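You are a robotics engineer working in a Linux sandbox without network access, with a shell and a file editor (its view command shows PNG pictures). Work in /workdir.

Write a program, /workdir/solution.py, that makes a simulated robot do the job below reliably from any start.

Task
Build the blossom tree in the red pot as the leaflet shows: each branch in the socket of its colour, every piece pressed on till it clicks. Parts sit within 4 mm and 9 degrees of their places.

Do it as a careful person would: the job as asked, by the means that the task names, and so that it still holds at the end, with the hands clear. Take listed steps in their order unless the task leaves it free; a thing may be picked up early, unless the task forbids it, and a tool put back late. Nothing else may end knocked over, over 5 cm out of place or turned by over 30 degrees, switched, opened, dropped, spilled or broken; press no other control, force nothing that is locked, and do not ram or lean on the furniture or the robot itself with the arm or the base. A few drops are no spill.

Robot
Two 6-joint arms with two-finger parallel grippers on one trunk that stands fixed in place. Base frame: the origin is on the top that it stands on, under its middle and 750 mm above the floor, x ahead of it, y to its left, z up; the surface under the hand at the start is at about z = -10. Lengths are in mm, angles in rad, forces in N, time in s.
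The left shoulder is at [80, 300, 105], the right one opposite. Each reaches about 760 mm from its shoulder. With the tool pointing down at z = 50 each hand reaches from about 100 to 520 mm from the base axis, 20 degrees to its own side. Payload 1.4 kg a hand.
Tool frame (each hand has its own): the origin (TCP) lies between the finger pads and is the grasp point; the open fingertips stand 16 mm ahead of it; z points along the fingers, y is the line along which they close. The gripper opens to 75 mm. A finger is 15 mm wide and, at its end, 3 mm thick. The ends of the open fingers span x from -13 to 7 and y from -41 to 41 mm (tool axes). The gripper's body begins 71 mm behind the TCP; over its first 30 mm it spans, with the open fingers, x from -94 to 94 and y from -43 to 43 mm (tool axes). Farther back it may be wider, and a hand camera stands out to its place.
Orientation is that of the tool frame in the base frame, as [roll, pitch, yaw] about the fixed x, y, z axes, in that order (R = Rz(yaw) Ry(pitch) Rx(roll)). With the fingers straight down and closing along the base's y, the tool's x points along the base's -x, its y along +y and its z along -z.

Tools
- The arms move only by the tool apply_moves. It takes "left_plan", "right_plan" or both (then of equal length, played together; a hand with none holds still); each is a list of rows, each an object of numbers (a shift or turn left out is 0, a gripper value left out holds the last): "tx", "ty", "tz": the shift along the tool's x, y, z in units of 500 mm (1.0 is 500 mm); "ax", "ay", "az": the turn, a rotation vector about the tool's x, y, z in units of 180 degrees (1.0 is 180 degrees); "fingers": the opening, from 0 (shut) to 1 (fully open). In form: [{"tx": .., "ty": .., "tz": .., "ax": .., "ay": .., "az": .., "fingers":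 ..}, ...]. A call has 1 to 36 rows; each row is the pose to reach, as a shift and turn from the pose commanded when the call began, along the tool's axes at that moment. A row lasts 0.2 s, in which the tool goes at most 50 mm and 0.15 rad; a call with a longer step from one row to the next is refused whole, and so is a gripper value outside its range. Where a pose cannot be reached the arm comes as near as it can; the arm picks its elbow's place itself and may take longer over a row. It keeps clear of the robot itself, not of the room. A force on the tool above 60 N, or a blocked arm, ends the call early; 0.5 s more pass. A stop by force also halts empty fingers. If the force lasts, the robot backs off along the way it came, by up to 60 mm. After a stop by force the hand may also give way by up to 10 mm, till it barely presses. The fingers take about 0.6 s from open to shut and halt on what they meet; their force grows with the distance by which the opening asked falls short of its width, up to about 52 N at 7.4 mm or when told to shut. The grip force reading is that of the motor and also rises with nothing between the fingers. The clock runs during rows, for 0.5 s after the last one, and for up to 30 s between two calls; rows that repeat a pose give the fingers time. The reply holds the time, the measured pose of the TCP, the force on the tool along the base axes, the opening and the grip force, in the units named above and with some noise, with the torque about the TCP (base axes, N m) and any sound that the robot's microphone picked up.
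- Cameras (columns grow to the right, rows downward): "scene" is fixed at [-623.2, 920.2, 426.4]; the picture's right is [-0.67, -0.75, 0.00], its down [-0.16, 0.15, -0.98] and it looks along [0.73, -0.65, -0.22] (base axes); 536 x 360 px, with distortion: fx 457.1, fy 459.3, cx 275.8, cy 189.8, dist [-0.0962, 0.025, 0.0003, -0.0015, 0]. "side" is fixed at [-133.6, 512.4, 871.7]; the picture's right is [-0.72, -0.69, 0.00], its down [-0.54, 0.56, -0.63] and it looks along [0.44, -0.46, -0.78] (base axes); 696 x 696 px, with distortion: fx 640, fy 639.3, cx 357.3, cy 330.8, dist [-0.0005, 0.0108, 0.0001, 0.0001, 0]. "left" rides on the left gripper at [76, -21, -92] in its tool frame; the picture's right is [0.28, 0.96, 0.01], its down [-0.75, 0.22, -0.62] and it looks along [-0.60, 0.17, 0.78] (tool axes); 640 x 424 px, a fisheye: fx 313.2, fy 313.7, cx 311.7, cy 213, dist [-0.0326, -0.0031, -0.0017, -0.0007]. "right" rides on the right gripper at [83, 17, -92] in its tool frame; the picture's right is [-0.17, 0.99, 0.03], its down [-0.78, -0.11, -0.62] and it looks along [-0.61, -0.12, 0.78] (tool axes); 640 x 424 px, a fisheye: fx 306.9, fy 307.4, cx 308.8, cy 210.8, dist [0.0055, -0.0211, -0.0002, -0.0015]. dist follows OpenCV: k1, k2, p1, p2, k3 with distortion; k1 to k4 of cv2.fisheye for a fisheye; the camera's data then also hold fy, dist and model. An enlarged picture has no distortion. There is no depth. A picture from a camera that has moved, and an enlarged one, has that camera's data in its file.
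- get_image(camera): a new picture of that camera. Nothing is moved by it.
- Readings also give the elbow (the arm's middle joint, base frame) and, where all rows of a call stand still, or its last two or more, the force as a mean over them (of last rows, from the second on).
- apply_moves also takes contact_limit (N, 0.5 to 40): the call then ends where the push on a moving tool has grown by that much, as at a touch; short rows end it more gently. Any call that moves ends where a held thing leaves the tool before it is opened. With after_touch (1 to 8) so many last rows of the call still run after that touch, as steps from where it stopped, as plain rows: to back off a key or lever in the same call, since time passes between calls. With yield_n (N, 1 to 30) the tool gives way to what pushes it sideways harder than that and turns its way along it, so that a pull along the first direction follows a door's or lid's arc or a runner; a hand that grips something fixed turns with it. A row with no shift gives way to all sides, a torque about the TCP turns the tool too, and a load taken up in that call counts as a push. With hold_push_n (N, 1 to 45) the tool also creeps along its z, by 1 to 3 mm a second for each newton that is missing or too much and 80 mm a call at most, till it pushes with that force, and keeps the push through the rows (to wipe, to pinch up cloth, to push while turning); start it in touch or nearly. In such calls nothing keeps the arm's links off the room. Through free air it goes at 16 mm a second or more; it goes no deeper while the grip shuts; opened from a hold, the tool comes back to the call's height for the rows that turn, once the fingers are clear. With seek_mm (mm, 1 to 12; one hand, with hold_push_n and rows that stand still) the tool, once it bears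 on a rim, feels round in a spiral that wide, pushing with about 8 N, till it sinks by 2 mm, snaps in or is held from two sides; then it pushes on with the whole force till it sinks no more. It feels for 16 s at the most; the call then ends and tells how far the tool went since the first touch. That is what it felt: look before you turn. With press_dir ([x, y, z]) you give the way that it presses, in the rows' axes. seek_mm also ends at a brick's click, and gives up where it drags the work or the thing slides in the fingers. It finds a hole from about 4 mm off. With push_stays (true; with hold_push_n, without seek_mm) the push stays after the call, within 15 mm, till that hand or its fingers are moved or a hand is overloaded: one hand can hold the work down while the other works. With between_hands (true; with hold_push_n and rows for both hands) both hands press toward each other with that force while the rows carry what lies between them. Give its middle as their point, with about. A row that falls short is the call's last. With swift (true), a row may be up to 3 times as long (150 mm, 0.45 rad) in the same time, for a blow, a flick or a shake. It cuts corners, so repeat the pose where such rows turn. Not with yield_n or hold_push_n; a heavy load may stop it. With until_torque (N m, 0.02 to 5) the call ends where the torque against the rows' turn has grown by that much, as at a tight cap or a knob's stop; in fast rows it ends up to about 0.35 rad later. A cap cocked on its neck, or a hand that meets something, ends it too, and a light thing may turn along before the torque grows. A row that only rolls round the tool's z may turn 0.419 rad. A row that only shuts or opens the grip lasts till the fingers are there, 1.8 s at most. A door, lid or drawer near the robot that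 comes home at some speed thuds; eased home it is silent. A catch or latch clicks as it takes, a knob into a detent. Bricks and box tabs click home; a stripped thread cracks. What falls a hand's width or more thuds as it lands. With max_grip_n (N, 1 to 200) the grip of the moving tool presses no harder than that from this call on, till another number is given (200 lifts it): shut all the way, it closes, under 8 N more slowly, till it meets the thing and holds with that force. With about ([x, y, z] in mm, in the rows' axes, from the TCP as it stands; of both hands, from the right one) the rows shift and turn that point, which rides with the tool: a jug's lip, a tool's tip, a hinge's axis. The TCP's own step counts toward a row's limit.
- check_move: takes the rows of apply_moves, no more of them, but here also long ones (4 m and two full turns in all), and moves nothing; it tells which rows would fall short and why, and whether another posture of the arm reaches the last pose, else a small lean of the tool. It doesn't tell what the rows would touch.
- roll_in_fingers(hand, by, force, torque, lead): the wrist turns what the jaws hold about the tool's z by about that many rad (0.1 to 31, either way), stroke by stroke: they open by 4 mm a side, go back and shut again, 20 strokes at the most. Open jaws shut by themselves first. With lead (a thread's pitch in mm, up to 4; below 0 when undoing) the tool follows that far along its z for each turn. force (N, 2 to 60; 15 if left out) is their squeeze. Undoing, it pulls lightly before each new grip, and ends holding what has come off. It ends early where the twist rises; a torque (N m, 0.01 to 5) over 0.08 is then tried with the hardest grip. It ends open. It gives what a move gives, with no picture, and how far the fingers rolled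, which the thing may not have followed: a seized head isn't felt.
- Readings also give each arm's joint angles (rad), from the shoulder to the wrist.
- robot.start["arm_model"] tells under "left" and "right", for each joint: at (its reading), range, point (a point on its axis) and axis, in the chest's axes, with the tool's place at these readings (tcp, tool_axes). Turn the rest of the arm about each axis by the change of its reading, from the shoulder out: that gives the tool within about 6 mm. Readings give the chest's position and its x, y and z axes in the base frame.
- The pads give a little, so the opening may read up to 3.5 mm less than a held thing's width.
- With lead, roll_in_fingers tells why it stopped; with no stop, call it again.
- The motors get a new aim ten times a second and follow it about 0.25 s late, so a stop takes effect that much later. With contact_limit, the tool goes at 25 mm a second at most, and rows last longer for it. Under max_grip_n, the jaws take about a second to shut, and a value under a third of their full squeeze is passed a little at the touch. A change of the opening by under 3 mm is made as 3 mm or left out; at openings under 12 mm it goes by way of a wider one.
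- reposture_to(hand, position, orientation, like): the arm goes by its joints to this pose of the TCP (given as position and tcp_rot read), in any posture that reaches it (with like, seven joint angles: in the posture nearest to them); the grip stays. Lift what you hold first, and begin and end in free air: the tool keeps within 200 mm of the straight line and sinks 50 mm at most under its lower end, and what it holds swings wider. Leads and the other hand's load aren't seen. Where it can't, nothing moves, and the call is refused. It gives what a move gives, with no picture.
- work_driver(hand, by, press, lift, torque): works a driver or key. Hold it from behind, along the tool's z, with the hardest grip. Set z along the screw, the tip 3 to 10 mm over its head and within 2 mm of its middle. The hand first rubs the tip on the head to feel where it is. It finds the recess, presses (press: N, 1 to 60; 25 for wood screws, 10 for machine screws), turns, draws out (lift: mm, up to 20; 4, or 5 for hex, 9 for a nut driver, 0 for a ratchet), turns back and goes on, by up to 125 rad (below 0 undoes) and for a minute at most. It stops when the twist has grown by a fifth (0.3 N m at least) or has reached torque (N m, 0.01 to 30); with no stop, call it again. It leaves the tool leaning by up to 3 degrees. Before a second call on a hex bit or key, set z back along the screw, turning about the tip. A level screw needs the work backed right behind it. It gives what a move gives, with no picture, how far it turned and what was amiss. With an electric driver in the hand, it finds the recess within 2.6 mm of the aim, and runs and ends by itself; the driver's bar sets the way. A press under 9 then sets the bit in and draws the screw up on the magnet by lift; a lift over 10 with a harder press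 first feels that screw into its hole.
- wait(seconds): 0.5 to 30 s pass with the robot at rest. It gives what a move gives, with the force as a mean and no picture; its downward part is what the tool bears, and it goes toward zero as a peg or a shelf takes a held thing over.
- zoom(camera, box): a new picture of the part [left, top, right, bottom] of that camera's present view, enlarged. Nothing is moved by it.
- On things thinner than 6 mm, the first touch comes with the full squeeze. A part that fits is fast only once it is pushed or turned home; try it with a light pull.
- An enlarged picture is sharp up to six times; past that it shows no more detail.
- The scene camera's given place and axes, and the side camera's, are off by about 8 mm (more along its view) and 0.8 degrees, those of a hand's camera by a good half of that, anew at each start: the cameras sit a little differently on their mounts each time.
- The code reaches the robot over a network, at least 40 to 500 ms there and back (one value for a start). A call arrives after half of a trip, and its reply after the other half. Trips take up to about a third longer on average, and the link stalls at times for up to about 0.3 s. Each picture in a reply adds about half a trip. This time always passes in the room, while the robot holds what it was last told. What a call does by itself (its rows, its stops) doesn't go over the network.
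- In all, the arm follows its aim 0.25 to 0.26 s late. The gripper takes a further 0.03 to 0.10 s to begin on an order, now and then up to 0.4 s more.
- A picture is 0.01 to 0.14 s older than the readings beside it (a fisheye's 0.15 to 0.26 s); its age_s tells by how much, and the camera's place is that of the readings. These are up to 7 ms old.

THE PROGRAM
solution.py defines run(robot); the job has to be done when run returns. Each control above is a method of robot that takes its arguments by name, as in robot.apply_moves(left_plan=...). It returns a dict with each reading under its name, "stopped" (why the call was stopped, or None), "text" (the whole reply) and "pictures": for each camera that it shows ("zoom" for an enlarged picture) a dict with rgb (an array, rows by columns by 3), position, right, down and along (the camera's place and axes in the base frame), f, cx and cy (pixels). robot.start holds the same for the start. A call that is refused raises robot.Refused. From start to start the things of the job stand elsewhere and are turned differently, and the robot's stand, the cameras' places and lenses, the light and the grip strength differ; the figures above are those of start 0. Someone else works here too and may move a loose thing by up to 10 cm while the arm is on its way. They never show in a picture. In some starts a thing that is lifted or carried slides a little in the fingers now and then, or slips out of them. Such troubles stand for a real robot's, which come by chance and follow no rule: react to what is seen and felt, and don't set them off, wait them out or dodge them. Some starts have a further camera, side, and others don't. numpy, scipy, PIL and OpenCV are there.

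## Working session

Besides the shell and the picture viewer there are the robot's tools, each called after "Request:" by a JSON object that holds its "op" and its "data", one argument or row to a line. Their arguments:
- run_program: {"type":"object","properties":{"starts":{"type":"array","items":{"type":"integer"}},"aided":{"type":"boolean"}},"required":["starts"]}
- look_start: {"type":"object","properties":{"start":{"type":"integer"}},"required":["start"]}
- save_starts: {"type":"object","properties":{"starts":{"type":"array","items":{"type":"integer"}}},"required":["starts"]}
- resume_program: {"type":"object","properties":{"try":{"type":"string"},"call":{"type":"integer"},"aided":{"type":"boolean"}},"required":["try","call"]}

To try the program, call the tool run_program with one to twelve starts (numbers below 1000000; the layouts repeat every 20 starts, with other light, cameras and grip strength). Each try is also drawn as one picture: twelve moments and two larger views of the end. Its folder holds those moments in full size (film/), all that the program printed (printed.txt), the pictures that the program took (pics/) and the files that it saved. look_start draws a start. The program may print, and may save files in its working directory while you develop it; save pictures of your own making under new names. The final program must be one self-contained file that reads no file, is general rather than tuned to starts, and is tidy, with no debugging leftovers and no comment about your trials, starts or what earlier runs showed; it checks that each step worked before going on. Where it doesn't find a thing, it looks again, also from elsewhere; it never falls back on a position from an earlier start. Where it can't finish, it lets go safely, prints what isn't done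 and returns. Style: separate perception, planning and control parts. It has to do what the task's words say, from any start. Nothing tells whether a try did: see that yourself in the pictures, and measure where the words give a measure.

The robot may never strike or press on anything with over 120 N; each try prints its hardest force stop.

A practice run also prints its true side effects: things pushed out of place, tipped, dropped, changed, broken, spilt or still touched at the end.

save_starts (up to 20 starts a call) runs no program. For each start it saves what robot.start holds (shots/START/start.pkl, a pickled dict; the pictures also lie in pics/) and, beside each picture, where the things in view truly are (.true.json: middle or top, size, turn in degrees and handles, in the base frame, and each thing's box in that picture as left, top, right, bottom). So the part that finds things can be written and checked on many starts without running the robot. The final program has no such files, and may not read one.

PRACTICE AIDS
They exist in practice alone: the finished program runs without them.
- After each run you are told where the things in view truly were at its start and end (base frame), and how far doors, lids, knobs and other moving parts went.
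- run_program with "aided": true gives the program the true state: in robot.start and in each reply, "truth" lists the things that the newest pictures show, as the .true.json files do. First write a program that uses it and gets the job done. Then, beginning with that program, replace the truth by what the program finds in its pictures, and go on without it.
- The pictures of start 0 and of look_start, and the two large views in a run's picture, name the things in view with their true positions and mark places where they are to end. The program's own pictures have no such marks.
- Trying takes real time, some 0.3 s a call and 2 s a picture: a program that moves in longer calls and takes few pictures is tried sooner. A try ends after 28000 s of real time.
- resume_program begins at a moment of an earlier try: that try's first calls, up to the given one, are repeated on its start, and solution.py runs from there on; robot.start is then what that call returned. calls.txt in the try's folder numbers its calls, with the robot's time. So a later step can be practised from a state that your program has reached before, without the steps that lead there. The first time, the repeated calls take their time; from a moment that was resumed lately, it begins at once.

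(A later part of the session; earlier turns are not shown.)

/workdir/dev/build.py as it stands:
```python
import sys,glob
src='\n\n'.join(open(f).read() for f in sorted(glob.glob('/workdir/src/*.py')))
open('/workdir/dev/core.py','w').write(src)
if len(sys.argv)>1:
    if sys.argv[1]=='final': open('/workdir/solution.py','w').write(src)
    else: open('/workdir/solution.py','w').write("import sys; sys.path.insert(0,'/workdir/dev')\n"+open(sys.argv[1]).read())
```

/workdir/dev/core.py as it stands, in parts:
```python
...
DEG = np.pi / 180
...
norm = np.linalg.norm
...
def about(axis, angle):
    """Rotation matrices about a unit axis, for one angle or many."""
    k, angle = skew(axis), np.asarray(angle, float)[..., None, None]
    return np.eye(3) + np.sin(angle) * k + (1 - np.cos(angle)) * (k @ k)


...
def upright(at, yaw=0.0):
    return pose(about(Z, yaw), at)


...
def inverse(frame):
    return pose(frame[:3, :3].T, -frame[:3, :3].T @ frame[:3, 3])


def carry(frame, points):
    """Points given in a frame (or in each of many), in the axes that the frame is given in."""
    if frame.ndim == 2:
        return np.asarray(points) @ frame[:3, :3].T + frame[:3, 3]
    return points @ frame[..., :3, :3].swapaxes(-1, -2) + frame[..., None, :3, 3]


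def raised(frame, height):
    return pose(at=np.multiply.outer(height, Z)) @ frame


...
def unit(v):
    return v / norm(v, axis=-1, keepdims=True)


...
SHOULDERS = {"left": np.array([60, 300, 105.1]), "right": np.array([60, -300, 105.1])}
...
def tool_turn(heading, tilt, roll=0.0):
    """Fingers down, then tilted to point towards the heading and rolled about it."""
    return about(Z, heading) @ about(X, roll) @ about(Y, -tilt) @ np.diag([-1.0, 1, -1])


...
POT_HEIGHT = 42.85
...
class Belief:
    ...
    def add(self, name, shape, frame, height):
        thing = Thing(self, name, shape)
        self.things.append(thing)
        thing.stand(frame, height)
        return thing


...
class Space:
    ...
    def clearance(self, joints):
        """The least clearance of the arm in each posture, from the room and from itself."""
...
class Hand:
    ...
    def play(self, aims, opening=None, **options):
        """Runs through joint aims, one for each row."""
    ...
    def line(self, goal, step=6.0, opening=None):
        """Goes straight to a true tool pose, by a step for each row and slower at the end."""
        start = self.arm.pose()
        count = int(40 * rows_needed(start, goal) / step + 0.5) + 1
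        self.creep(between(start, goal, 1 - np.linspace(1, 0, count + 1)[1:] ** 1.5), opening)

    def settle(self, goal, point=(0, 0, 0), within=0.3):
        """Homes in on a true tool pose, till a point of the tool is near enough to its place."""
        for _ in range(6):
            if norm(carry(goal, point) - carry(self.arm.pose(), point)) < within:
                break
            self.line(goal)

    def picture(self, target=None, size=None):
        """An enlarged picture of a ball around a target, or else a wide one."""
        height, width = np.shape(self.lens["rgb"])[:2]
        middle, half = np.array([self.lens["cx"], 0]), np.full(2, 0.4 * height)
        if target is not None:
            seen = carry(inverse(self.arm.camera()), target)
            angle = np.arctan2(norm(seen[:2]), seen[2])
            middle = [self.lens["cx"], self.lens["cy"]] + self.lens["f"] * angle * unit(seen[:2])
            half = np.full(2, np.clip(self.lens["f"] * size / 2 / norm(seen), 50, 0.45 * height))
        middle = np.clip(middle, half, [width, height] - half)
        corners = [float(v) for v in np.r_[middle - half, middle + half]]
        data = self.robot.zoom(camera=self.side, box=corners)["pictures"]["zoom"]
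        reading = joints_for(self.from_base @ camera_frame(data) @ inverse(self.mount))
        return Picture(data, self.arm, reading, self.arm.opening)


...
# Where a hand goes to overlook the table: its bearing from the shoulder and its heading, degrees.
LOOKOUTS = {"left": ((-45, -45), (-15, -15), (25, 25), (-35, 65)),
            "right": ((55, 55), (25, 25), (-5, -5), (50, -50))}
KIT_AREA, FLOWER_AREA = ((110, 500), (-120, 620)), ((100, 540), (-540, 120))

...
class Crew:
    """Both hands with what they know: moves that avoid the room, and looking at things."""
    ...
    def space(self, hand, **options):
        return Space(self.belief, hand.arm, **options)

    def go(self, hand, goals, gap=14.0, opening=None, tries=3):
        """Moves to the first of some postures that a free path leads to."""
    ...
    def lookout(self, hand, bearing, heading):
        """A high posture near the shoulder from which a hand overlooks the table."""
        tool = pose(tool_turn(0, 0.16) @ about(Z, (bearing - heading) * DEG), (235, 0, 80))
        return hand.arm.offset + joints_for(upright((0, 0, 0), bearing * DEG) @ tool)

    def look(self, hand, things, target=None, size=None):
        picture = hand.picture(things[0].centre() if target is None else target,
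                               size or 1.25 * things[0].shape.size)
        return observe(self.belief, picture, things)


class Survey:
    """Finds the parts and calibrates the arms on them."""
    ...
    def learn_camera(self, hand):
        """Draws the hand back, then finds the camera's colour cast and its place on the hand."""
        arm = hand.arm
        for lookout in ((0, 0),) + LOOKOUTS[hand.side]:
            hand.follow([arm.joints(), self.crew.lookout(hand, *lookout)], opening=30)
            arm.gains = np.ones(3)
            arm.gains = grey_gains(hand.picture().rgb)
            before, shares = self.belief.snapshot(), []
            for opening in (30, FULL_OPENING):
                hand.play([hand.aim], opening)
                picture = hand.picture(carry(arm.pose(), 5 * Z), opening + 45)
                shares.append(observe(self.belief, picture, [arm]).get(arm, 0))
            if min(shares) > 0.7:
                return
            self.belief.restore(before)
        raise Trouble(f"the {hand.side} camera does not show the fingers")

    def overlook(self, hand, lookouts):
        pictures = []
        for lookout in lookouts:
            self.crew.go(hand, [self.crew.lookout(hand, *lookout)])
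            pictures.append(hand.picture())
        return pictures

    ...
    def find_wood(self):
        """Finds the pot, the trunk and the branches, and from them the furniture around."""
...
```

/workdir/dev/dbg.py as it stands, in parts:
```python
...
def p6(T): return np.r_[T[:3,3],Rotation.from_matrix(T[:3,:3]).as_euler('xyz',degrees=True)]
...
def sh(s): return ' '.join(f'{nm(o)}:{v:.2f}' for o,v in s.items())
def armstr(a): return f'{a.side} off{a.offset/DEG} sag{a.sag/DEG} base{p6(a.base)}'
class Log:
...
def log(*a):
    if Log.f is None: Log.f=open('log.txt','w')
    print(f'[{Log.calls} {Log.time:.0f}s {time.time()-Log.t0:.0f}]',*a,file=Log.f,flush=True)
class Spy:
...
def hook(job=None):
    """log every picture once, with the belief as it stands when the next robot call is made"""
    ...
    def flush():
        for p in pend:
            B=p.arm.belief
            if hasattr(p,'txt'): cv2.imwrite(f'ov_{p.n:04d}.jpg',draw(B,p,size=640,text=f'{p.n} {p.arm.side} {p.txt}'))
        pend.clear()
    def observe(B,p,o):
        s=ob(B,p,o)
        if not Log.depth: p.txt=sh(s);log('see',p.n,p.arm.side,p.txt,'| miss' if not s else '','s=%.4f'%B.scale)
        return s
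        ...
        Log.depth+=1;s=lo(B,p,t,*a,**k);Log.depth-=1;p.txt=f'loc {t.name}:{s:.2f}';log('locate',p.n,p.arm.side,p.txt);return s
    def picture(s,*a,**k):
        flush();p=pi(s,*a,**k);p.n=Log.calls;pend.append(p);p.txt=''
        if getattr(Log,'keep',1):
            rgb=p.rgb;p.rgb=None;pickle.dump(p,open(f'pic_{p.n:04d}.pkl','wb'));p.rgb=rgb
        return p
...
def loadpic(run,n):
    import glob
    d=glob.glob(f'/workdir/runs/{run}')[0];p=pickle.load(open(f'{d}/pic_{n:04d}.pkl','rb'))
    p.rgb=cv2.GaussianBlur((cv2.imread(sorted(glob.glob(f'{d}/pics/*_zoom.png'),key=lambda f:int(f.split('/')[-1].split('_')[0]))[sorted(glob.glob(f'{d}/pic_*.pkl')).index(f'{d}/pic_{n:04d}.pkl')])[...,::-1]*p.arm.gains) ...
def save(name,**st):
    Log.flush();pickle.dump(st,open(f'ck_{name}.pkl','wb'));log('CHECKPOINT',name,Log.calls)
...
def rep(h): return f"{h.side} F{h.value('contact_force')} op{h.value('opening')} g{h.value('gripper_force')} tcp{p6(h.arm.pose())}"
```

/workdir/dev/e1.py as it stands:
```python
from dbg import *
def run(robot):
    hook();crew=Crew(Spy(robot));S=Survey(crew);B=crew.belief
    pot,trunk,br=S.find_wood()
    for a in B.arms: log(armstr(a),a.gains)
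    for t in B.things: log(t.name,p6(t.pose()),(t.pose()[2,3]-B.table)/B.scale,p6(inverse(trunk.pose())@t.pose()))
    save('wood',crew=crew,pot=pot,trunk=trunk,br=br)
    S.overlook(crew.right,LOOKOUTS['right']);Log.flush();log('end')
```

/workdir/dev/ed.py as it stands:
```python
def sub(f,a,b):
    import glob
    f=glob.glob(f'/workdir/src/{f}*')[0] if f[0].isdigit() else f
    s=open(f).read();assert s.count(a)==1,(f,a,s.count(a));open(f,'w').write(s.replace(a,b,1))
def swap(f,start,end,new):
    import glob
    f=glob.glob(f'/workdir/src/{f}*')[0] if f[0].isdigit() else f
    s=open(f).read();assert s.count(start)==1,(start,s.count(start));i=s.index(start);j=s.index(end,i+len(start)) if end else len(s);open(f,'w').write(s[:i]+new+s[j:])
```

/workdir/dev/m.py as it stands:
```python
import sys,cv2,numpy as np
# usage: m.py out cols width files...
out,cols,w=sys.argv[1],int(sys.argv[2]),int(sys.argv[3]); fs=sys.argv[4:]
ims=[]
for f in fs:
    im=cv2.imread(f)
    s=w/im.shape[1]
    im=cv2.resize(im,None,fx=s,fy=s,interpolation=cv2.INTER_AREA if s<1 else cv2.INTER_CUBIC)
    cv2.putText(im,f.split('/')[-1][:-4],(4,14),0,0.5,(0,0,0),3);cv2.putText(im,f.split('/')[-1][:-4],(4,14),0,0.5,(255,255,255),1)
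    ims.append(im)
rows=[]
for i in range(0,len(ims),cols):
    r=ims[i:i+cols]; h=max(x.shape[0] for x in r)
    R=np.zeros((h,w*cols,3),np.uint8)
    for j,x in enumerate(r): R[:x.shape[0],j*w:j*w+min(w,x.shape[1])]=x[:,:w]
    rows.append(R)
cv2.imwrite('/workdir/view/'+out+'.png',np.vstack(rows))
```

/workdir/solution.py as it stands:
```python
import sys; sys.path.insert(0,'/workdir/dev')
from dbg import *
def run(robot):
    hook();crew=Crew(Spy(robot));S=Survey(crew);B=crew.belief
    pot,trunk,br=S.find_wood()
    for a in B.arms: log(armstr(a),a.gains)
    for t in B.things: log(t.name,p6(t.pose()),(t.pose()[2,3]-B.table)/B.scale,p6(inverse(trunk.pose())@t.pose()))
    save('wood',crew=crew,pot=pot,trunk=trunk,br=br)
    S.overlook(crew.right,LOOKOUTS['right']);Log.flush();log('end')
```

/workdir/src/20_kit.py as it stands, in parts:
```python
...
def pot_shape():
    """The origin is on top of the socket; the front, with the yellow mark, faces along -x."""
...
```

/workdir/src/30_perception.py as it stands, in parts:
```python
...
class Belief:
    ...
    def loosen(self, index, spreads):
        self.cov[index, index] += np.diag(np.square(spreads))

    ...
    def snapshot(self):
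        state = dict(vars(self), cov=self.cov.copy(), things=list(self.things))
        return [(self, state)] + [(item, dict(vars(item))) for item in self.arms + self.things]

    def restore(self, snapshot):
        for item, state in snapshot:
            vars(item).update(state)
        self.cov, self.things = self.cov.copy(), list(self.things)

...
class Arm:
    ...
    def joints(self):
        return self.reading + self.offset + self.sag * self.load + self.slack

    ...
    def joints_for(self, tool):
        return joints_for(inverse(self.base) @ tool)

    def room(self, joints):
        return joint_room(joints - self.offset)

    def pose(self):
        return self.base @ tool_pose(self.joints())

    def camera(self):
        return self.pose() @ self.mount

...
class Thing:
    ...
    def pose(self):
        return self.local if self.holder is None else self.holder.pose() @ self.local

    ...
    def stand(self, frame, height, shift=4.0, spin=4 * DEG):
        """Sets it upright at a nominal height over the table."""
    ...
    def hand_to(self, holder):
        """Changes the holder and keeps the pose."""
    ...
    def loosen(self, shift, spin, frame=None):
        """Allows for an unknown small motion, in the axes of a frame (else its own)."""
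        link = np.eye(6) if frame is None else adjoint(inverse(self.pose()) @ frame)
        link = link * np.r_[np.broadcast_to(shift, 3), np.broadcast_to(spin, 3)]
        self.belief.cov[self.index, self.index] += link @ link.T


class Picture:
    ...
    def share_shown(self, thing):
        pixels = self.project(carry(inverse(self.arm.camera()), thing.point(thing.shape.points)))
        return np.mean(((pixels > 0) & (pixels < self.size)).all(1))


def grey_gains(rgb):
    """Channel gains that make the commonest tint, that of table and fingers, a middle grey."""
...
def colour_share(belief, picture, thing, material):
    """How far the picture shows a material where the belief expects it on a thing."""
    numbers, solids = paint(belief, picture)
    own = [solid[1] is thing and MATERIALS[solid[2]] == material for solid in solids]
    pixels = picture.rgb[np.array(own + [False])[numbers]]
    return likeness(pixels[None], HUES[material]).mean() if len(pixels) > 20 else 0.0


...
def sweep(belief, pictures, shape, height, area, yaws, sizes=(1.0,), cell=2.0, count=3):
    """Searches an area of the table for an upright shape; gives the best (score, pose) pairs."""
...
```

Request:
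{"op": "run_program", "data": {
  "starts": [0,14,18],
  "aided": true
}}

```text
start 0: the program crashed; ended at 72 s after 40 calls; force stops 0; side effects: none; picture: runs/014_start0/film.png
truly, at the start (base frame, mm): tree trunk middle [414.0, 143.0, 73.0], turned -88.0 degrees; red banded branch middle [276.0, 419.0, 30.0], turned -60.0 degrees; blue banded branch middle [373.0, 289.0, 30.0], turned 67.0 degrees; white banded branch middle [369.0, 429.0, 30.0], turned -136.0 degrees; green banded branch middle [280.0, 294.0, 30.0], turned 140.0 degrees; yellow blossom middle [305.0, -120.0, 11.0], turned -82.0 degrees; yellow blossom middle [405.0, -253.0, 11.0], turned -94.0 degrees; yellow blossom middle [298.0, -240.0, 11.0], turned -99.0 degrees; yellow blossom middle [371.0, -357.0, 11.0], turned -71.0 degrees; green leaf sprig middle [280.0, -304.0, 11.0], turned -97.0 degrees; yellow blossom middle [414.0, -118.0, 11.0], turned -102.0 degrees; yellow blossom middle [305.0, -185.0, 11.0], turned -88.0 degrees; green leaf sprig middle [330.0, -307.0, 11.0], turned -79.0 degrees; yellow blossom middle [342.0, -247.0, 11.0], turned -94.0 degrees; yellow blossom middle [426.0, -294.0, 11.0], turned -78.0 degrees; green leaf sprig middle [352.0, -183.0, 11.0], turned -91.0 degrees
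truly, at the end (base frame, mm): tree trunk middle [414.0, 143.0, 73.0], turned -88.0 degrees; red banded branch middle [276.0, 419.0, 30.0], turned -60.0 degrees; blue banded branch middle [373.0, 289.0, 30.0], turned 67.0 degrees; white banded branch middle [369.0, 429.0, 30.0], turned -136.0 degrees; green banded branch middle [280.0, 294.0, 30.0], turned 140.0 degrees; yellow blossom middle [305.0, -120.0, 11.0], turned -82.0 degrees; yellow blossom middle [405.0, -253.0, 11.0], turned -94.0 degrees; yellow blossom middle [298.0, -240.0, 11.0], turned -99.0 degrees; yellow blossom middle [371.0, -357.0, 11.0], turned -71.0 degrees; green leaf sprig middle [280.0, -304.0, 11.0], turned -97.0 degrees; yellow blossom middle [414.0, -118.0, 11.0], turned -102.0 degrees; yellow blossom middle [305.0, -185.0, 11.0], turned -88.0 degrees; green leaf sprig middle [330.0, -307.0, 11.0], turned -79.0 degrees; yellow blossom middle [342.0, -247.0, 11.0], turned -94.0 degrees; yellow blossom middle [426.0, -294.0, 11.0], turned -78.0 degrees; green leaf sprig middle [352.0, -183.0, 11.0], turned -91.0 degrees
Traceback (most recent call last):
  File "solution.py", line 5, in run
    pot,trunk,br=S.find_wood()
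                 ~~~~~~~~~~~^^
  File "/workdir/dev/core.py", line 1333, in find_wood
    pot = self.find(left, "pot", pot_shape(), "red", POT_HEIGHT, np.arange(-60, 61, 6) * DEG,
  File "/workdir/dev/core.py", line 1312, in find
    raise Trouble(f"the {name} was not found")
core.Trouble: the pot was not found

start 14: the program crashed; ended at 73 s after 40 calls; force stops 0; side effects: none; picture: runs/014_start14/film.png
truly, at the start (base frame, mm): tree trunk middle [397.0, 119.0, 78.0], turned -93.0 degrees; red banded branch middle [282.0, 406.0, 35.0], turned -65.0 degrees; blue banded branch middle [368.0, 269.0, 35.0], turned 62.0 degrees; white banded branch middle [376.0, 408.0, 35.0], turned -141.0 degrees; green banded branch middle [275.0, 281.0, 35.0], turned 135.0 degrees; yellow blossom middle [311.0, -262.0, 16.0], turned -77.0 degrees; yellow blossom middle [228.0, -323.0, 16.0], turned -79.0 degrees; yellow blossom middle [305.0, -215.0, 16.0], turned -95.0 degrees; yellow blossom middle [295.0, -387.0, 16.0], turned -103.0 degrees; green leaf sprig middle [256.0, -214.0, 16.0], turned -90.0 degrees; yellow blossom middle [366.0, -268.0, 16.0], turned -96.0 degrees; yellow blossom middle [245.0, -380.0, 16.0], turned -101.0 degrees; green leaf sprig middle [364.0, -196.0, 16.0], turned -90.0 degrees; yellow blossom middle [355.0, -149.0, 16.0], turned -79.0 degrees; yellow blossom middle [251.0, -273.0, 16.0], turned -98.0 degrees; green leaf sprig middle [339.0, -339.0, 16.0], turned -88.0 degrees
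truly, at the end (base frame, mm): tree trunk middle [397.0, 119.0, 78.0], turned -93.0 degrees; red banded branch middle [282.0, 406.0, 35.0], turned -65.0 degrees; blue banded branch middle [368.0, 269.0, 35.0], turned 62.0 degrees; white banded branch middle [376.0, 408.0, 35.0], turned -141.0 degrees; green banded branch middle [275.0, 281.0, 35.0], turned 135.0 degrees; yellow blossom middle [311.0, -262.0, 16.0], turned -77.0 degrees; yellow blossom middle [228.0, -323.0, 16.0], turned -79.0 degrees; yellow blossom middle [305.0, -215.0, 16.0], turned -95.0 degrees; yellow blossom middle [295.0, -387.0, 16.0], turned -103.0 degrees; green leaf sprig middle [256.0, -214.0, 16.0], turned -90.0 degrees; yellow blossom middle [366.0, -268.0, 16.0], turned -96.0 degrees; yellow blossom middle [245.0, -380.0, 16.0], turned -101.0 degrees; green leaf sprig middle [364.0, -196.0, 16.0], turned -90.0 degrees; yellow blossom middle [355.0, -149.0, 16.0], turned -79.0 degrees; yellow blossom middle [251.0, -273.0, 16.0], turned -98.0 degrees; green leaf sprig middle [339.0, -339.0, 16.0], turned -88.0 degrees
Traceback (most recent call last):
  File "solution.py", line 5, in run
    pot,trunk,br=S.find_wood()
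                 ~~~~~~~~~~~^^
  File "/workdir/dev/core.py", line 1333, in find_wood
    pot = self.find(left, "pot", pot_shape(), "red", POT_HEIGHT, np.arange(-60, 61, 6) * DEG,
  File "/workdir/dev/core.py", line 1312, in find
    raise Trouble(f"the {name} was not found")
core.Trouble: the pot was not found

start 18: the program ran to its end; ended at 194 s after 94 calls; force stops 0; side effects: none; picture: runs/014_start18/film.png
truly, at the start (base frame, mm): tree trunk middle [376.0, 220.0, 75.0], turned -77.0 degrees; red banded branch middle [189.0, 467.0, 34.0], turned -49.0 degrees; blue banded branch middle [305.0, 357.0, 34.0], turned 78.0 degrees; white banded branch middle [274.0, 493.0, 33.0], turned -125.0 degrees; green banded branch middle [216.0, 345.0, 33.0], turned 151.0 degrees; yellow blossom middle [315.0, -70.0, 15.0], turned -72.0 degrees; yellow blossom middle [382.0, -161.0, 15.0], turned -75.0 degrees; yellow blossom middle [382.0, -114.0, 15.0], turned -90.0 degrees; yellow blossom middle [405.0, -267.0, 15.0], turned -67.0 degrees; green leaf sprig middle [362.0, -276.0, 15.0], turned -68.0 degrees; yellow blossom middle [335.0, -112.0, 15.0], turned -93.0 degrees; yellow blossom middle [428.0, -150.0, 15.0], turned -66.0 degrees; green leaf sprig middle [335.0, -240.0, 15.0], turned -64.0 degrees; yellow blossom middle [345.0, -188.0, 15.0], turned -81.0 degrees; yellow blossom middle [453.0, -235.0, 15.0], turned -81.0 degrees; green leaf sprig middle [430.0, -48.0, 15.0], turned -65.0 degrees
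truly, at the end (base frame, mm): tree trunk middle [376.0, 220.0, 75.0], turned -77.0 degrees; red banded branch middle [189.0, 467.0, 34.0], turned -49.0 degrees; blue banded branch middle [305.0, 357.0, 34.0], turned 78.0 degrees; white banded branch middle [274.0, 493.0, 33.0], turned -125.0 degrees; green banded branch middle [216.0, 345.0, 33.0], turned 151.0 degrees; yellow blossom middle [315.0, -70.0, 15.0], turned -72.0 degrees; yellow blossom middle [382.0, -161.0, 15.0], turned -75.0 degrees; yellow blossom middle [382.0, -114.0, 15.0], turned -90.0 degrees; yellow blossom middle [405.0, -267.0, 15.0], turned -67.0 degrees; green leaf sprig middle [362.0, -276.0, 15.0], turned -68.0 degrees; yellow blossom middle [335.0, -112.0, 15.0], turned -93.0 degrees; yellow blossom middle [428.0, -150.0, 15.0], turned -66.0 degrees; green leaf sprig middle [335.0, -240.0, 15.0], turned -64.0 degrees; yellow blossom middle [345.0, -188.0, 15.0], turned -81.0 degrees; yellow blossom middle [453.0, -235.0, 15.0], turned -81.0 degrees; green leaf sprig middle [430.0, -48.0, 15.0], turned -65.0 degrees
```

```bash
cd /workdir/dev; head -14 ../runs/014_start0/log.txt; head -10 ../runs/014_start14/log.txt;  awk '!/miss/' ../runs/014_start18/log.txt | cut -c1-200; python3 m.py a 4 400 ../runs/014_start0/ov_0018.jpg  $(ls ../runs/014_start18/ov* | tail -n +7 | head -11)
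```

```text
[0 0s 0] start
[6 4s 6] see 6 left left:0.94  s=1.0000
[8 6s 8] see 8 left left:0.90  s=1.0000
[12 10s 12] see 12 right right:1.00  s=1.0000
[14 12s 14] see 14 right right:0.91  s=1.0000
[16 17s 18] see 16 left pot:0.92  s=0.9886
[16 17s 18] see 16 left  | miss s=1.0000
[16 17s 18] see 16 left  | miss s=1.0000
[24 35s 34] see 18 left pot:0.91  s=0.9938
[24 35s 34] see 20 left pot:0.95  s=0.9896
[24 35s 34] see 22 left pot:0.94  s=1.0072
[24 35s 34] see 24 left pot:0.89  s=0.9870
[24 35s 34] see 18 left pot:0.89  s=0.9877
[24 35s 34] see 20 left pot:0.93  s=0.9878
[0 0s 0] start
[6 5s 7] see 6 left left:0.99  s=1.0000
[8 6s 8] see 8 left left:0.88  s=1.0000
[12 11s 12] see 12 right right:0.89  s=1.0000
[14 12s 15] see 14 right right:0.95  s=1.0000
[16 18s 20] see 16 left pot:0.94  s=0.9960
[16 18s 20] see 16 left  | miss s=1.0000
[16 18s 20] see 16 left  | miss s=1.0000
[24 35s 36] see 18 left pot:0.94  s=0.9978
[24 35s 36] see 20 left pot:0.95  s=0.9953
[0 0s 0] start
[6 5s 7] see 6 left left:0.95  s=1.0000
[8 7s 8] see 8 left left:0.93  s=1.0000
[12 11s 12] see 12 right right:0.92  s=1.0000
[14 13s 14] see 14 right right:0.98  s=1.0000
[16 18s 19] see 16 left pot:0.92  s=0.9702
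[16 18s 19] see 16 left pot:0.65  s=1.0058
[38 72s 66] see 32 left trunk:0.83  s=0.9597
[38 72s 67] see 34 left trunk:0.91  s=0.9797
[38 72s 67] see 38 left trunk:0.89  s=0.9729
[38 72s 67] see 36 left red branch:0.82  s=0.9735
[38 72s 68] see 36 left blue branch:0.68  s=0.9695
[38 72s 69] see 34 left blue branch:0.84  s=0.9719
[38 72s 69] see 36 left blue branch:0.85  s=0.9725
[38 72s 69] see 38 left blue branch:0.78  s=0.9845
[38 72s 70] see 36 left white branch:0.81  s=0.9711
[38 72s 70] see 38 left white branch:0.73  s=0.9838
[38 72s 70] see 34 left white branch:0.41  s=0.9794
[38 72s 71] see 36 left green branch:0.50  s=0.9704
[46 94s 88] see 44 left green branch:0.69  s=0.9676
[46 94s 88] see 44 left green branch:0.81  s=0.9701
[54 110s 101] see 52 left green branch:0.48  s=0.9726
[54 110s 101] see 50 left green branch:0.51  s=0.9754
[54 110s 101] see 52 left green branch:0.83  s=0.9610
[54 110s 102] see 54 left green branch:0.77  s=0.9907
[62 127s 115] see 60 left green branch:0.86  s=0.9705
[62 127s 115] see 60 left green branch:0.47  s=0.9701
[64 133s 119] see 64 left red branch:0.76 white branch:0.86  s=0.9873
[66 137s 122] see 66 left blue branch:0.81 white branch:0.88 green branch:0.77  s=0.9788
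[68 141s 125] see 68 left red branch:0.86 blue branch:0.73 white branch:0.84  s=0.9763
[70 145s 128] see 70 left blue branch:0.94 green branch:0.80  s=0.9701
[72 149s 131] see 72 left trunk:0.91 blue branch:0.80  s=0.9687
[79 162s 140] see 79 right trunk:0.90  s=0.9685
[81 167s 144] see 81 right trunk:0.89  s=0.9692
[83 171s 147] see 83 right trunk:0.95  s=0.9687
[85 175s 150] see 85 right trunk:0.95  s=0.9685
[85 175s 150] see 79 right trunk:0.90  s=0.9685
[85 175s 151] see 81 right trunk:0.88  s=0.9689
[85 175s 151] see 83 right trunk:0.94  s=0.9686
[85 175s 152] see 85 right trunk:0.91  s=0.9682
[86 182s 154] left off[-1.48  0.87  0.14  0.97  1.61 -2.31] sag[0.   0.04 0.11 0.82 1.02 0.5 ] base[ 70.39 306.28 105.05   0.16  -1.31  -1.5 ] [0.81 0.87 0.88]
[86 182s 154] right off[-1.04 -0.35  0.33  0.11  0.43 -3.  ] sag[0.   0.07 0.11 0.33 0.34 0.49] base[  44.08 -298.34  103.77   -0.07   -0.62   -1.05] [0.82 0.91 0.9 ]
[86 182s 154] pot [327.6  -98.75  34.21  -0.12  -0.06   7.67] 43.181761561468285 [-104.28 -294.03   20.15   -0.29   -0.07   -3.98]
[86 182s 154] trunk [370.38 210.34  14.95   0.17  -0.01  11.64] 23.290464921609477 [0. 0. 0. 0. 0. 0.]
[86 182s 154] red branch [189.66 514.66  12.1    0.03   0.34 -78.74] 20.340876942413797 [-115.58  334.52   -3.84    0.03    0.17  -90.39]
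[86 182s 154] blue branch [301.64 397.13  12.27  -0.32   0.83 -78.96] 20.513220632907554 [-29.62 196.81  -3.27  -0.32   0.66 -90.61]
[86 182s 154] white branch [277.63 531.6   12.18  -0.04   0.44 -78.59] 20.422588772321035 [-26.   333.36  -3.77  -0.05   0.27 -90.23]
[86 182s 154] green branch [213.3  382.35  12.39  -0.05   1.13 -78.69] 20.63860578789272 [-119.13  200.17   -3.15   -0.05    0.96  -90.33]
[86 182s 154] CHECKPOINT wood 86
[94 194s 163] end
```

View /workdir/view/a.png

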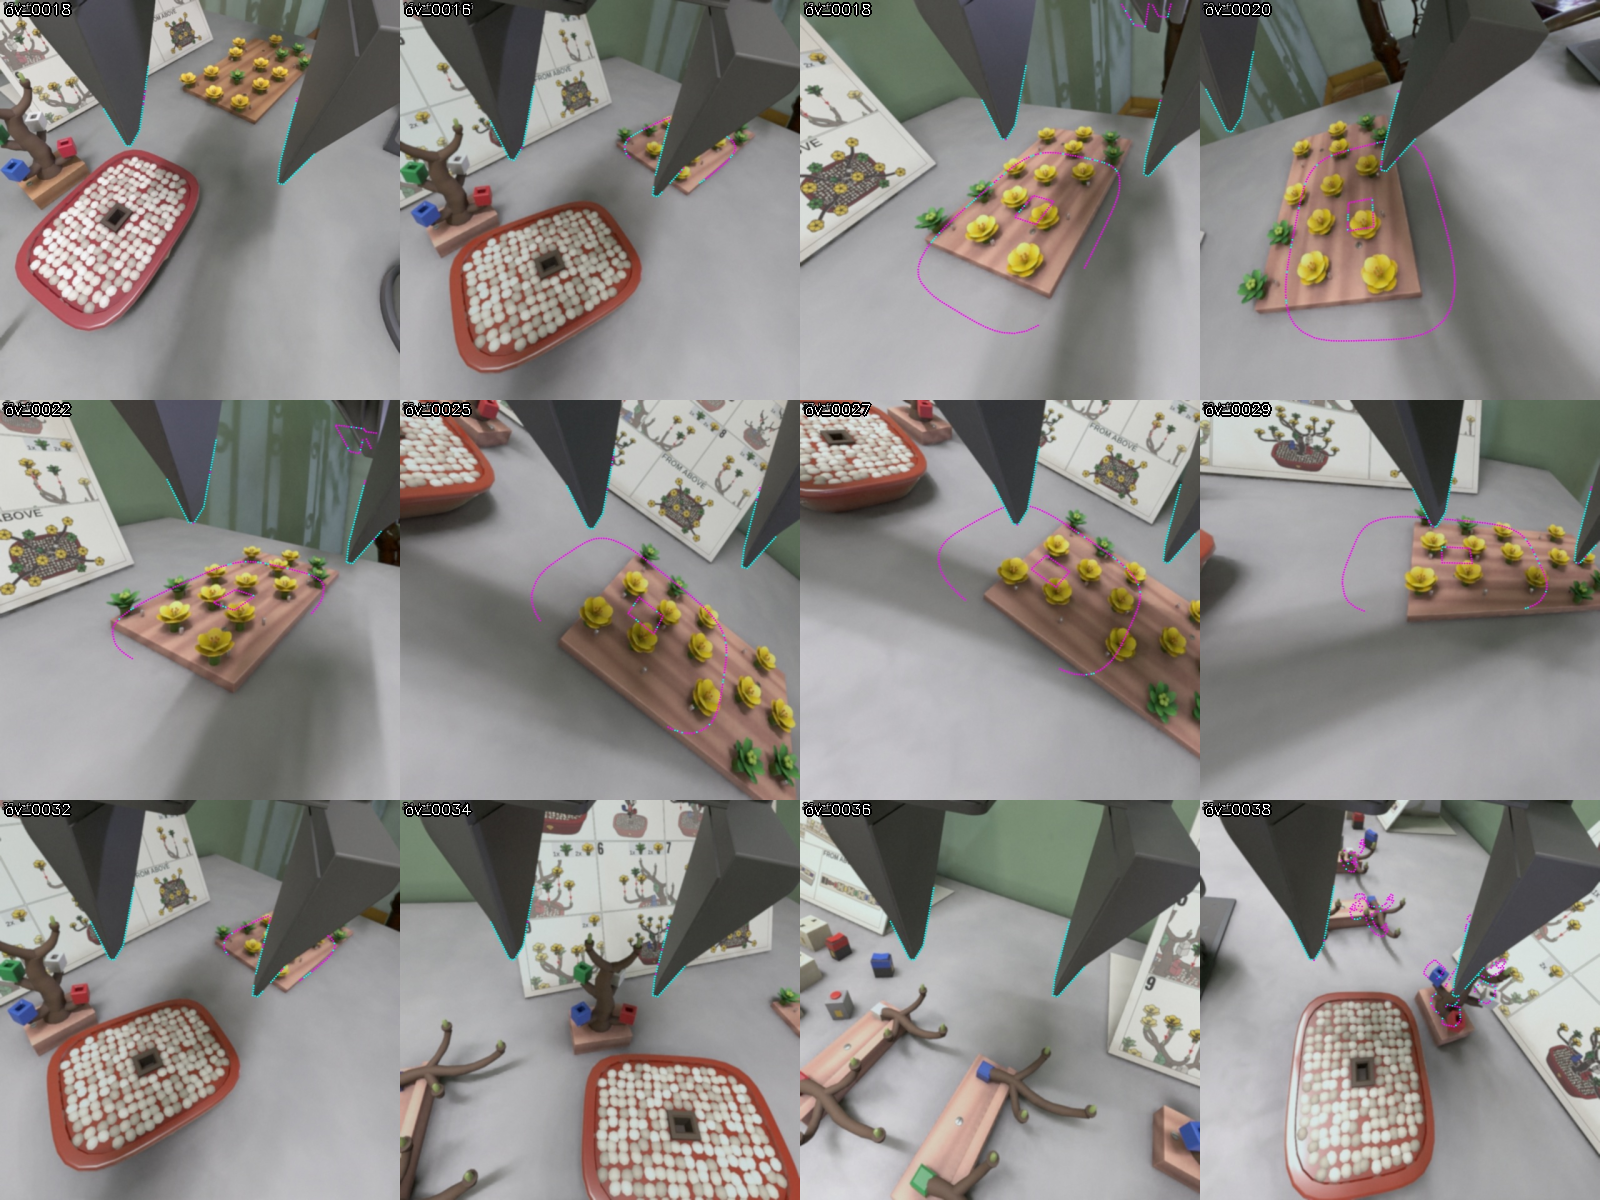

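```bash
cd /workdir/dev; cat > p1.py <<'E'
from ed import *
swap('50','    def picture','        corners = [float','''    def picture(self, target, size):
        """An enlarged picture of a ball around a target."""
        height, width = np.shape(self.lens["rgb"])[:2]
        seen = carry(inverse(self.arm.camera()), target)
        angle = np.arctan2(norm(seen[:2]), seen[2])
        middle = [self.lens["cx"], self.lens["cy"]] + self.lens["f"] * angle * unit(seen[:2])
        half = np.full(2, np.clip(self.lens["f"] * size / 2 / norm(seen), 50, 0.45 * height))
        middle = np.clip(middle, half, [width, height] - half)
''')
sub('60','grey_gains(hand.picture().rgb)','grey_gains(hand.picture(carry(arm.pose(), 200 * Z), WIDE).rgb)')
sub('60','''        for lookout in lookouts:
            self.crew.go(hand, [self.crew.lookout(hand, *lookout)])
            pictures.append(hand.picture())
''','''        for bearing, heading in lookouts:
            self.crew.go(hand, [self.crew.lookout(hand, bearing, heading)])
            ahead = about(Z, [bearing * DEG, heading * DEG]) @ [270, 0, -100]
            pictures.append(hand.picture(SHOULDERS[hand.side] + ahead.mean(0), WIDE))
''')
sub('60','''KIT_AREA, FLOWER''','''WIDE = 600.0
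KIT_AREA, FLOWER''')
sub('60','pot_shape(), "red"','pot_shape(), "dark"')
sub('60','(-35, 65)','(-35, 70)')
E
python3 p1.py; python3 build.py e1.py; cat > f2.py <<'E'
from dbg import *
for R in ('014_start0','014_start14','014_start18'):
    p=loadpic(R,16);B=p.arm.belief;t=B.add('pot',pot_shape(),upright((-500,0,0)),POT_HEIGHT);b=B.snapshot()
    for sc,f in sweep(B,[p],t.shape,POT_HEIGHT,KIT_AREA,np.arange(-60,61,6)*DEG,sizes=np.linspace(.85,1.15,7),cell=3.):
        t.stand(f,POT_HEIGHT,20);s=observe(B,p,[t]);print(R,sc,sh(s),colour_share(B,p,t,'dark'),p.share_shown(t));B.restore(b)
E
python3 f2.py
```

```text
014_start0 0.6829108397165934 pot:0.92 0.96890956 1.0
014_start0 0.29394787549972534  0.5237634 1.0
014_start0 0.2710091471672058  0.077609934 1.0
014_start14 0.6846258640289307 pot:0.94 0.96703345 1.0
014_start14 0.24836868047714233  0.15909734 1.0
014_start14 0.23385032018025717  0.21383569 1.0
014_start18 0.641153613726298 pot:0.92 0.98147947 1.0
014_start18 0.23448129494984946  0.4031971 0.9565217391304348
014_start18 0.23426034053166708 pot:0.65 0.0 1.0
```

```bash
cd /workdir/dev; cat > e1.py <<'E'
from dbg import *
def run(robot):
    hook();crew=Crew(Spy(robot));S=Survey(crew);B=crew.belief
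    pot,trunk,br=S.find_wood()
    for a in B.arms: log(armstr(a),a.gains)
    for t in B.things: log(t.name,p6(t.pose()),(t.pose()[2,3]-B.table)/B.scale,p6(inverse(trunk.pose())@t.pose()))
    S.overlook(crew.right,LOOKOUTS['right']);
    save('wood',crew=crew,pot=pot,trunk=trunk,br=br)
    L,R=crew.hands
    G=pose(tool_turn(-90*DEG,15*DEG),B.scale*np.array([-1.5,-3,88]))@pose(at=(-1.4,0,-16))
    hov=trunk.pose()@G@pose(at=(0,0,-45))
    q=L.arm.joints_for(np.array([hov,trunk.pose()@G,raised(trunk.pose()@G,45),raised(pot.pose()@G,30)]));log(q,L.arm.room(q),crew.space(L,opening=30).clearance(q))
    log(crew.go(L,[q[0]],opening=30))
    L.settle(hov);crew.look(L,[trunk])
    for back in (20,0):
        g=trunk.pose()@G@pose(at=(0,0,-back))
        for i in range(5):
            L.line(g);log('err',p6(inverse(g)@L.arm.pose()),(L.arm.joints()-L.arm.joints_for(g))/DEG,L.lags.ravel()/DEG)
        crew.look(L,[trunk,L.arm])
    L.play([L.aim],0);log(rep(L));log(L.reply['text'])
    trunk.loosen(1,1*DEG);crew.look(L,[trunk]);trunk.hand_to(L.arm);log(p6(G@trunk.local))
    L.line(raised(L.arm.pose(),45));log(rep(L))
    trunk.loosen(1,3*DEG,L.arm.pose());crew.look(L,[trunk]);log(p6(G@trunk.local),p6(trunk.pose()))
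    save('lifted',crew=crew,pot=pot,trunk=trunk,br=br)
    Log.flush();log('end')
E
python3 build.py e1.py
```

```text
(no output)
```

Request:
{"op": "run_program", "data": {
  "starts": [0],
  "aided": true
}}

```text
start 0: the program ran to its end; ended at 170 s after 93 calls; force stops 0; side effects: bt trunk is still touched; picture: runs/015_start0/film.png
truly, at the start (base frame, mm): tree trunk middle [414.0, 143.0, 73.0], turned -88.0 degrees; red banded branch middle [276.0, 419.0, 30.0], turned -60.0 degrees; blue banded branch middle [373.0, 289.0, 30.0], turned 67.0 degrees; white banded branch middle [369.0, 429.0, 30.0], turned -136.0 degrees; green banded branch middle [280.0, 294.0, 30.0], turned 140.0 degrees; yellow blossom middle [305.0, -120.0, 11.0], turned -82.0 degrees; yellow blossom middle [405.0, -253.0, 11.0], turned -94.0 degrees; yellow blossom middle [298.0, -240.0, 11.0], turned -99.0 degrees; yellow blossom middle [371.0, -357.0, 11.0], turned -71.0 degrees; green leaf sprig middle [280.0, -304.0, 11.0], turned -97.0 degrees; yellow blossom middle [414.0, -118.0, 11.0], turned -102.0 degrees; yellow blossom middle [305.0, -185.0, 11.0], turned -88.0 degrees; green leaf sprig middle [330.0, -307.0, 11.0], turned -79.0 degrees; yellow blossom middle [342.0, -247.0, 11.0], turned -94.0 degrees; yellow blossom middle [426.0, -294.0, 11.0], turned -78.0 degrees; green leaf sprig middle [352.0, -183.0, 11.0], turned -91.0 degrees
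truly, at the end (base frame, mm): tree trunk middle [413.0, 142.0, 114.0], turned -88.0 degrees; red banded branch middle [276.0, 419.0, 30.0], turned -60.0 degrees; blue banded branch middle [373.0, 289.0, 30.0], turned 67.0 degrees; white banded branch middle [369.0, 429.0, 30.0], turned -136.0 degrees; green banded branch middle [280.0, 294.0, 30.0], turned 140.0 degrees; yellow blossom middle [305.0, -120.0, 11.0], turned -82.0 degrees; yellow blossom middle [405.0, -253.0, 11.0], turned -94.0 degrees; yellow blossom middle [298.0, -240.0, 11.0], turned -99.0 degrees; yellow blossom middle [371.0, -357.0, 11.0], turned -71.0 degrees; green leaf sprig middle [280.0, -304.0, 11.0], turned -97.0 degrees; yellow blossom middle [414.0, -118.0, 11.0], turned -102.0 degrees; yellow blossom middle [305.0, -185.0, 11.0], turned -88.0 degrees; green leaf sprig middle [330.0, -307.0, 11.0], turned -79.0 degrees; yellow blossom middle [342.0, -247.0, 11.0], turned -94.0 degrees; yellow blossom middle [426.0, -294.0, 11.0], turned -78.0 degrees; green leaf sprig middle [352.0, -183.0, 11.0], turned -91.0 degrees
```

```bash
cd /workdir/dev; awk '!/miss/' ../runs/015_start0/log.txt | cut -c1-260; python3 m.py a 3 533 $(ls ../runs/015_start0/ov* | tail -n 6)
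```

```text
[0 0s 0] start
[6 4s 6] see 6 left left:0.93  s=1.0000
[8 6s 7] see 8 left left:0.89  s=1.0000
[12 10s 11] see 12 right right:0.99  s=1.0000
[14 12s 13] see 14 right right:0.93  s=1.0000
[16 17s 16] see 16 left pot:0.92  s=0.9886
[18 20s 18] see 18 left pot:0.94  s=0.9822
[20 23s 21] see 20 left pot:0.74  s=0.9892
[22 27s 24] see 22 left pot:0.86  s=0.9839
[24 31s 27] see 24 left pot:0.91  s=1.0121
[26 37s 31] see 26 left pot:0.86  s=1.0095
[28 43s 34] see 28 left pot:0.88  s=1.0091
[28 43s 35] see 18 left pot:0.96  s=1.0110
[28 43s 35] see 20 left pot:0.96  s=1.0068
[28 43s 35] see 22 left pot:0.73  s=1.0053
[28 43s 35] see 24 left pot:0.92  s=1.0174
[28 43s 35] see 26 left pot:0.85  s=1.0149
[28 43s 35] see 28 left pot:0.89  s=1.0137
[37 62s 50] see 31 left trunk:0.99  s=1.0136
[37 62s 50] see 33 left trunk:0.99  s=1.0137
[37 62s 51] see 37 left trunk:1.00  s=1.0139
[37 62s 51] see 31 left trunk:0.43  s=1.0142
[37 62s 52] see 33 left red branch:0.85  s=1.0139
[37 62s 52] see 35 left red branch:0.81  s=1.0145
[37 62s 52] see 37 left red branch:0.87  s=1.0142
[37 62s 52] see 31 left red branch:0.98  s=1.0137
[37 62s 52] see 33 left red branch:0.70  s=1.0137
[37 62s 53] see 35 left red branch:0.75  s=1.0137
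[37 62s 53] see 37 left red branch:0.71  s=1.0137
[37 62s 54] see 31 left blue branch:0.96  s=1.0147
[37 62s 54] see 33 left blue branch:0.85  s=1.0145
[37 62s 54] see 35 left blue branch:0.91  s=1.0143
[37 62s 54] see 37 left blue branch:0.85  s=1.0148
[37 62s 54] see 33 left blue branch:0.77  s=1.0140
[37 62s 55] see 35 left blue branch:0.64  s=1.0141
[37 62s 55] see 37 left blue branch:0.71  s=1.0138
[37 62s 55] see 35 left blue branch:0.51  s=1.0140
[37 62s 55] see 37 left blue branch:0.77  s=1.0140
[37 62s 56] see 33 left white branch:0.92  s=1.0142
[37 62s 56] see 35 left white branch:0.89  s=1.0145
[37 62s 56] see 37 left white branch:0.91  s=1.0147
[37 62s 56] see 31 left white branch:0.72  s=1.0152
[37 62s 56] see 33 left white branch:0.59  s=1.0144
[37 62s 57] see 35 left white branch:0.75  s=1.0145
[37 62s 57] see 37 left white branch:0.56  s=1.0144
[37 62s 58] see 31 left green branch:0.85  s=1.0148
[37 62s 58] see 33 left green branch:0.82  s=1.0147
[37 62s 58] see 35 left green branch:0.90  s=1.0147
[37 62s 58] see 37 left green branch:0.87  s=1.0149
[37 62s 59] see 33 left green branch:0.66  s=1.0142
[37 62s 59] see 37 left green branch:0.63  s=1.0147
[37 62s 59] see 31 left green branch:0.69  s=1.0154
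[37 62s 59] see 33 left green branch:0.56  s=1.0148
[37 62s 59] see 35 left green branch:0.60  s=1.0149
[37 62s 60] see 37 left green branch:0.60  s=1.0148
[39 75s 66] see 39 left red branch:0.85 white branch:0.91 green branch:0.76  s=1.0128
[41 80s 70] see 41 left pot:0.53 blue branch:0.85 white branch:0.90 green branch:0.79  s=1.0092
[43 83s 72] see 43 left red branch:0.74 blue branch:0.84 white branch:0.88  s=1.0080
[45 86s 75] see 45 left red branch:0.90 blue branch:0.83 white branch:0.91 green branch:0.76  s=1.0070
[47 93s 79] see 47 left pot:0.95 trunk:0.91  s=1.0072
[50 100s 84] see 50 right pot:0.86 trunk:0.90  s=1.0069
[52 103s 86] see 52 right pot:0.86 trunk:0.90  s=1.0071
[54 106s 89] see 54 right pot:0.82 trunk:0.83  s=1.0071
[56 111s 93] see 56 right pot:0.70 trunk:0.92  s=1.0070
[58 114s 96] see 58 right pot:0.83 trunk:0.95  s=1.0060
[60 118s 99] see 60 right pot:0.96 trunk:0.96  s=1.0051
[60 118s 99] see 50 right pot:0.89 trunk:0.90  s=1.0050
[60 118s 100] see 52 right pot:0.86 trunk:0.88  s=1.0050
[60 118s 100] see 54 right pot:0.82 trunk:0.85  s=1.0051
[60 118s 100] see 56 right pot:0.72 trunk:0.90  s=1.0050
[60 118s 101] see 58 right pot:0.86 trunk:0.96  s=1.0045
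[60 118s 101] see 60 right pot:0.96 trunk:0.96  s=1.0041
[61 126s 105] left off[ 0.41  0.58 -1.18  3.58  0.85  5.71] sag[0.   0.09 0.15 0.5  1.26 0.55] base[ 61.74 298.55 104.34   0.34  -1.28   0.4 ] [0.91 0.94 0.99]
[61 126s 105] right off[ 0.65 -0.02 -0.05  0.79 -2.28 -2.05] sag[0.   0.05 0.09 0.26 0.59 0.49] base[  63.76 -291.62  111.26   -0.17   -0.51    0.65] [0.93 0.94 0.98]
[61 126s 105] pot [274.7  136.8   36.23  -0.13   0.07  12.11] 43.01667910932871 [-128.52   -5.55   19.56   -0.03    0.1     7.86]
[61 126s 105] trunk [402.48 151.82  16.78  -0.09  -0.05   4.25] 23.644193427628426 [0. 0. 0. 0. 0. 0.]
[61 126s 105] red branch [259.8  475.15  13.77   0.09   0.65 -86.04] 20.641491237914266 [-118.33  333.01   -2.4     0.04    0.74  -90.29]
[61 126s 105] blue branch [359.02 345.8   13.55  -0.21   0.95 -86.06] 20.428027342666915 [-28.97 196.66  -2.9   -0.26   1.04 -90.31]
[61 126s 105] white branch [352.42 480.95  13.49  -0.22   0.73 -86.02] 20.364646883978487 [-25.54 331.93  -2.76  -0.27   0.81 -90.27]
[61 126s 105] green branch [266.26 341.69  13.43  -0.13   0.77 -85.83] 20.303565709078182 [-121.78  199.44   -2.94   -0.18    0.86  -90.08]
[69 137s 115] CHECKPOINT wood 69
[69 137s 115] [[-0.38  0.36 -0.33  1.44 -0.25  1.11]
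 [-0.41  0.36 -0.15  1.26 -0.25  1.08]
 [-0.41  0.39 -0.37  1.45 -0.25  1.08]
 [-0.64 -0.05  0.12  1.32 -0.19  0.7 ]] [0.16 0.34 0.15 0.28] [ 9.41  6.27 19.17 40.  ]
[70 143s 118] True
[77 150s 123] see 77 left trunk:0.89  s=1.0029
[78 153s 124] err [ 0.13 -0.27 -0.58 -0.04 -0.1   0.04] [ 0.05 -0.16  0.09 -0.01 -0.07  0.07] [-0.24 -0.22  0.03 -0.21 -0.2  -0.31 -0.02  0.22  0.1  -0.27  0.05 -0.05]
[79 154s 125] err [ 0.02 -0.28 -0.23 -0.04 -0.09  0.04] [ 0.02 -0.15  0.16 -0.08 -0.07  0.04] [-0.26 -0.22 -0.12 -0.21 -0.2  -0.35 -0.02  0.4   0.1  -0.16  0.16 -0.05]
[80 155s 125] err [ 0.13 -0.58  1.17  0.15  0.07  0.05] [-0.07  0.01  0.24 -0.11 -0.    0.02] [-0.26 -0.22 -0.36 -0.21 -0.2  -0.37 -0.02  0.39  0.1  -0.03  0.17 -0.05]
[81 156s 126] err [ 0.65  0.11  0.22  0.03  0.02 -0.34] [ 0.1   0.05  0.02 -0.01 -0.01 -0.22] [-0.26 -0.22 -0.37 -0.21 -0.2  -0.37 -0.13  0.39  0.1   0.01  0.17 -0.05]
[82 158s 126] err [-0.33  0.07 -0.01  0.01  0.09 -0.06] [-0.07  0.1  -0.16  0.09  0.08 -0.13] [-0.19 -0.33 -0.37 -0.21 -0.2  -0.37 -0.13  0.39  0.1  -0.05  0.17  0.07]
[83 158s 127] see 83 left trunk:0.87 left:0.99  s=1.0026
[84 160s 128] err [-0.56 -0.37 -0.91 -0.05 -0.17 -0.14] [ 0.   -0.13 -0.05  0.05 -0.13 -0.17] [-0.23 -0.33 -0.29 -0.22 -0.06 -0.21 -0.13  0.52  0.17 -0.06  0.17  0.07]
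[85 161s 129] err [ 0.2  -0.07  0.94  0.12 -0.08  0.14] [ 0.03  0.03  0.18 -0.13 -0.13  0.19] [-0.23 -0.33 -0.29 -0.07 -0.06 -0.21 -0.13  0.49  0.   -0.06  0.34 -0.12]
[86 162s 130] err [-0.28 -0.11  0.66  0.02  0.11  0.15] [-0.12  0.06  0.05 -0.06  0.1   0.04] [-0.11 -0.39 -0.33 -0.07 -0.06 -0.26 -0.13  0.49  0.    0.02  0.23 -0.12]
[87 164s 130] err [-0.86  0.23 -0.89 -0.06 -0.05  0.09] [-0.06  0.03 -0.28  0.16 -0.01  0.01] [-0.11 -0.42 -0.04 -0.07 -0.05 -0.26 -0.07  0.49  0.   -0.11  0.23 -0.12]
[88 165s 131] err [-0.25  0.43 -0.84 -0.09 -0.05 -0.02] [ 0.03  0.01 -0.2   0.1  -0.01 -0.01] [-0.11 -0.44 -0.04 -0.14 -0.05 -0.26 -0.1   0.49  0.22 -0.11  0.23 -0.12]
[89 165s 132] see 89 left trunk:0.89 left:0.99  s=1.0029
[90 166s 133] left F[ 2.6 -1.7  1.8] op15.3 g52.2 tcp[400.72 151.8  122.57 179.41  15.28  94.15]
[90 166s 133] time: 166.3
left_position: [403.7, 139.2, 123.7]
left_tcp_rot: [3.122, 0.325, 1.717]
left_contact_force: [2.6, -1.7, 1.8]
left_mean force: [3.97, -1.16, 1.75]
left_torque: [0.07, 0.01, 0.03]
left_opening: 15.3
left_gripper_force: 52.2
left_joint angles: [0.417, 0.326, 0.0, 1.435, 1.187, 1.307, -0.979]
left_elbow: [156.0, 257.7, 355.1]
right_position: [214.0, -118.8, 188.0]
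right_tcp_rot: [2.974, -0.026, 2.276]
right_contact_force: [1.3, 0.2, 0.3]
right_mean force: [1.25, 0.34, 0.92]
right_torque: [0.02, 0.0, 0.02]
right_opening: 75.0
right_gripper_force: 0.1
right_joint angles: [0.656, -0.265, 0.0, 1.82, 1.421, 1.536, 1.527]
right_elbow: [21.2, -330.2, 360.0]
left joints allow a turn about the tool's z of: [1.047, -3.142]
chest position: [-0.0, 0.0, 105.1]
chest axes: [[1.0, 0.0, 0.0], [0.0, 1.0, 0.0], [0.0, 0.0, 1.0]]
[91 166s 134] see 91 left trunk:0.84  s=1.0029
[91 166s 134] [-1.11 -0.09 -2.02  0.21 -0.3  -0.08]
[92 170s 137] left F[-2.8  1.7 -1.7] op15.3 g52.2 tcp[400.19 151.26 163.04 179.86  15.29  94.37]
[93 170s 138] see 93 left trunk:0.89  s=1.0029
[93 170s 138] [-1.14 -0.05 -2.11  0.28 -0.27 -0.07] [400.64 151.59  56.52   0.06  -0.36   4.33]
[93 170s 138] CHECKPOINT lifted 93
[93 170s 138] end
```

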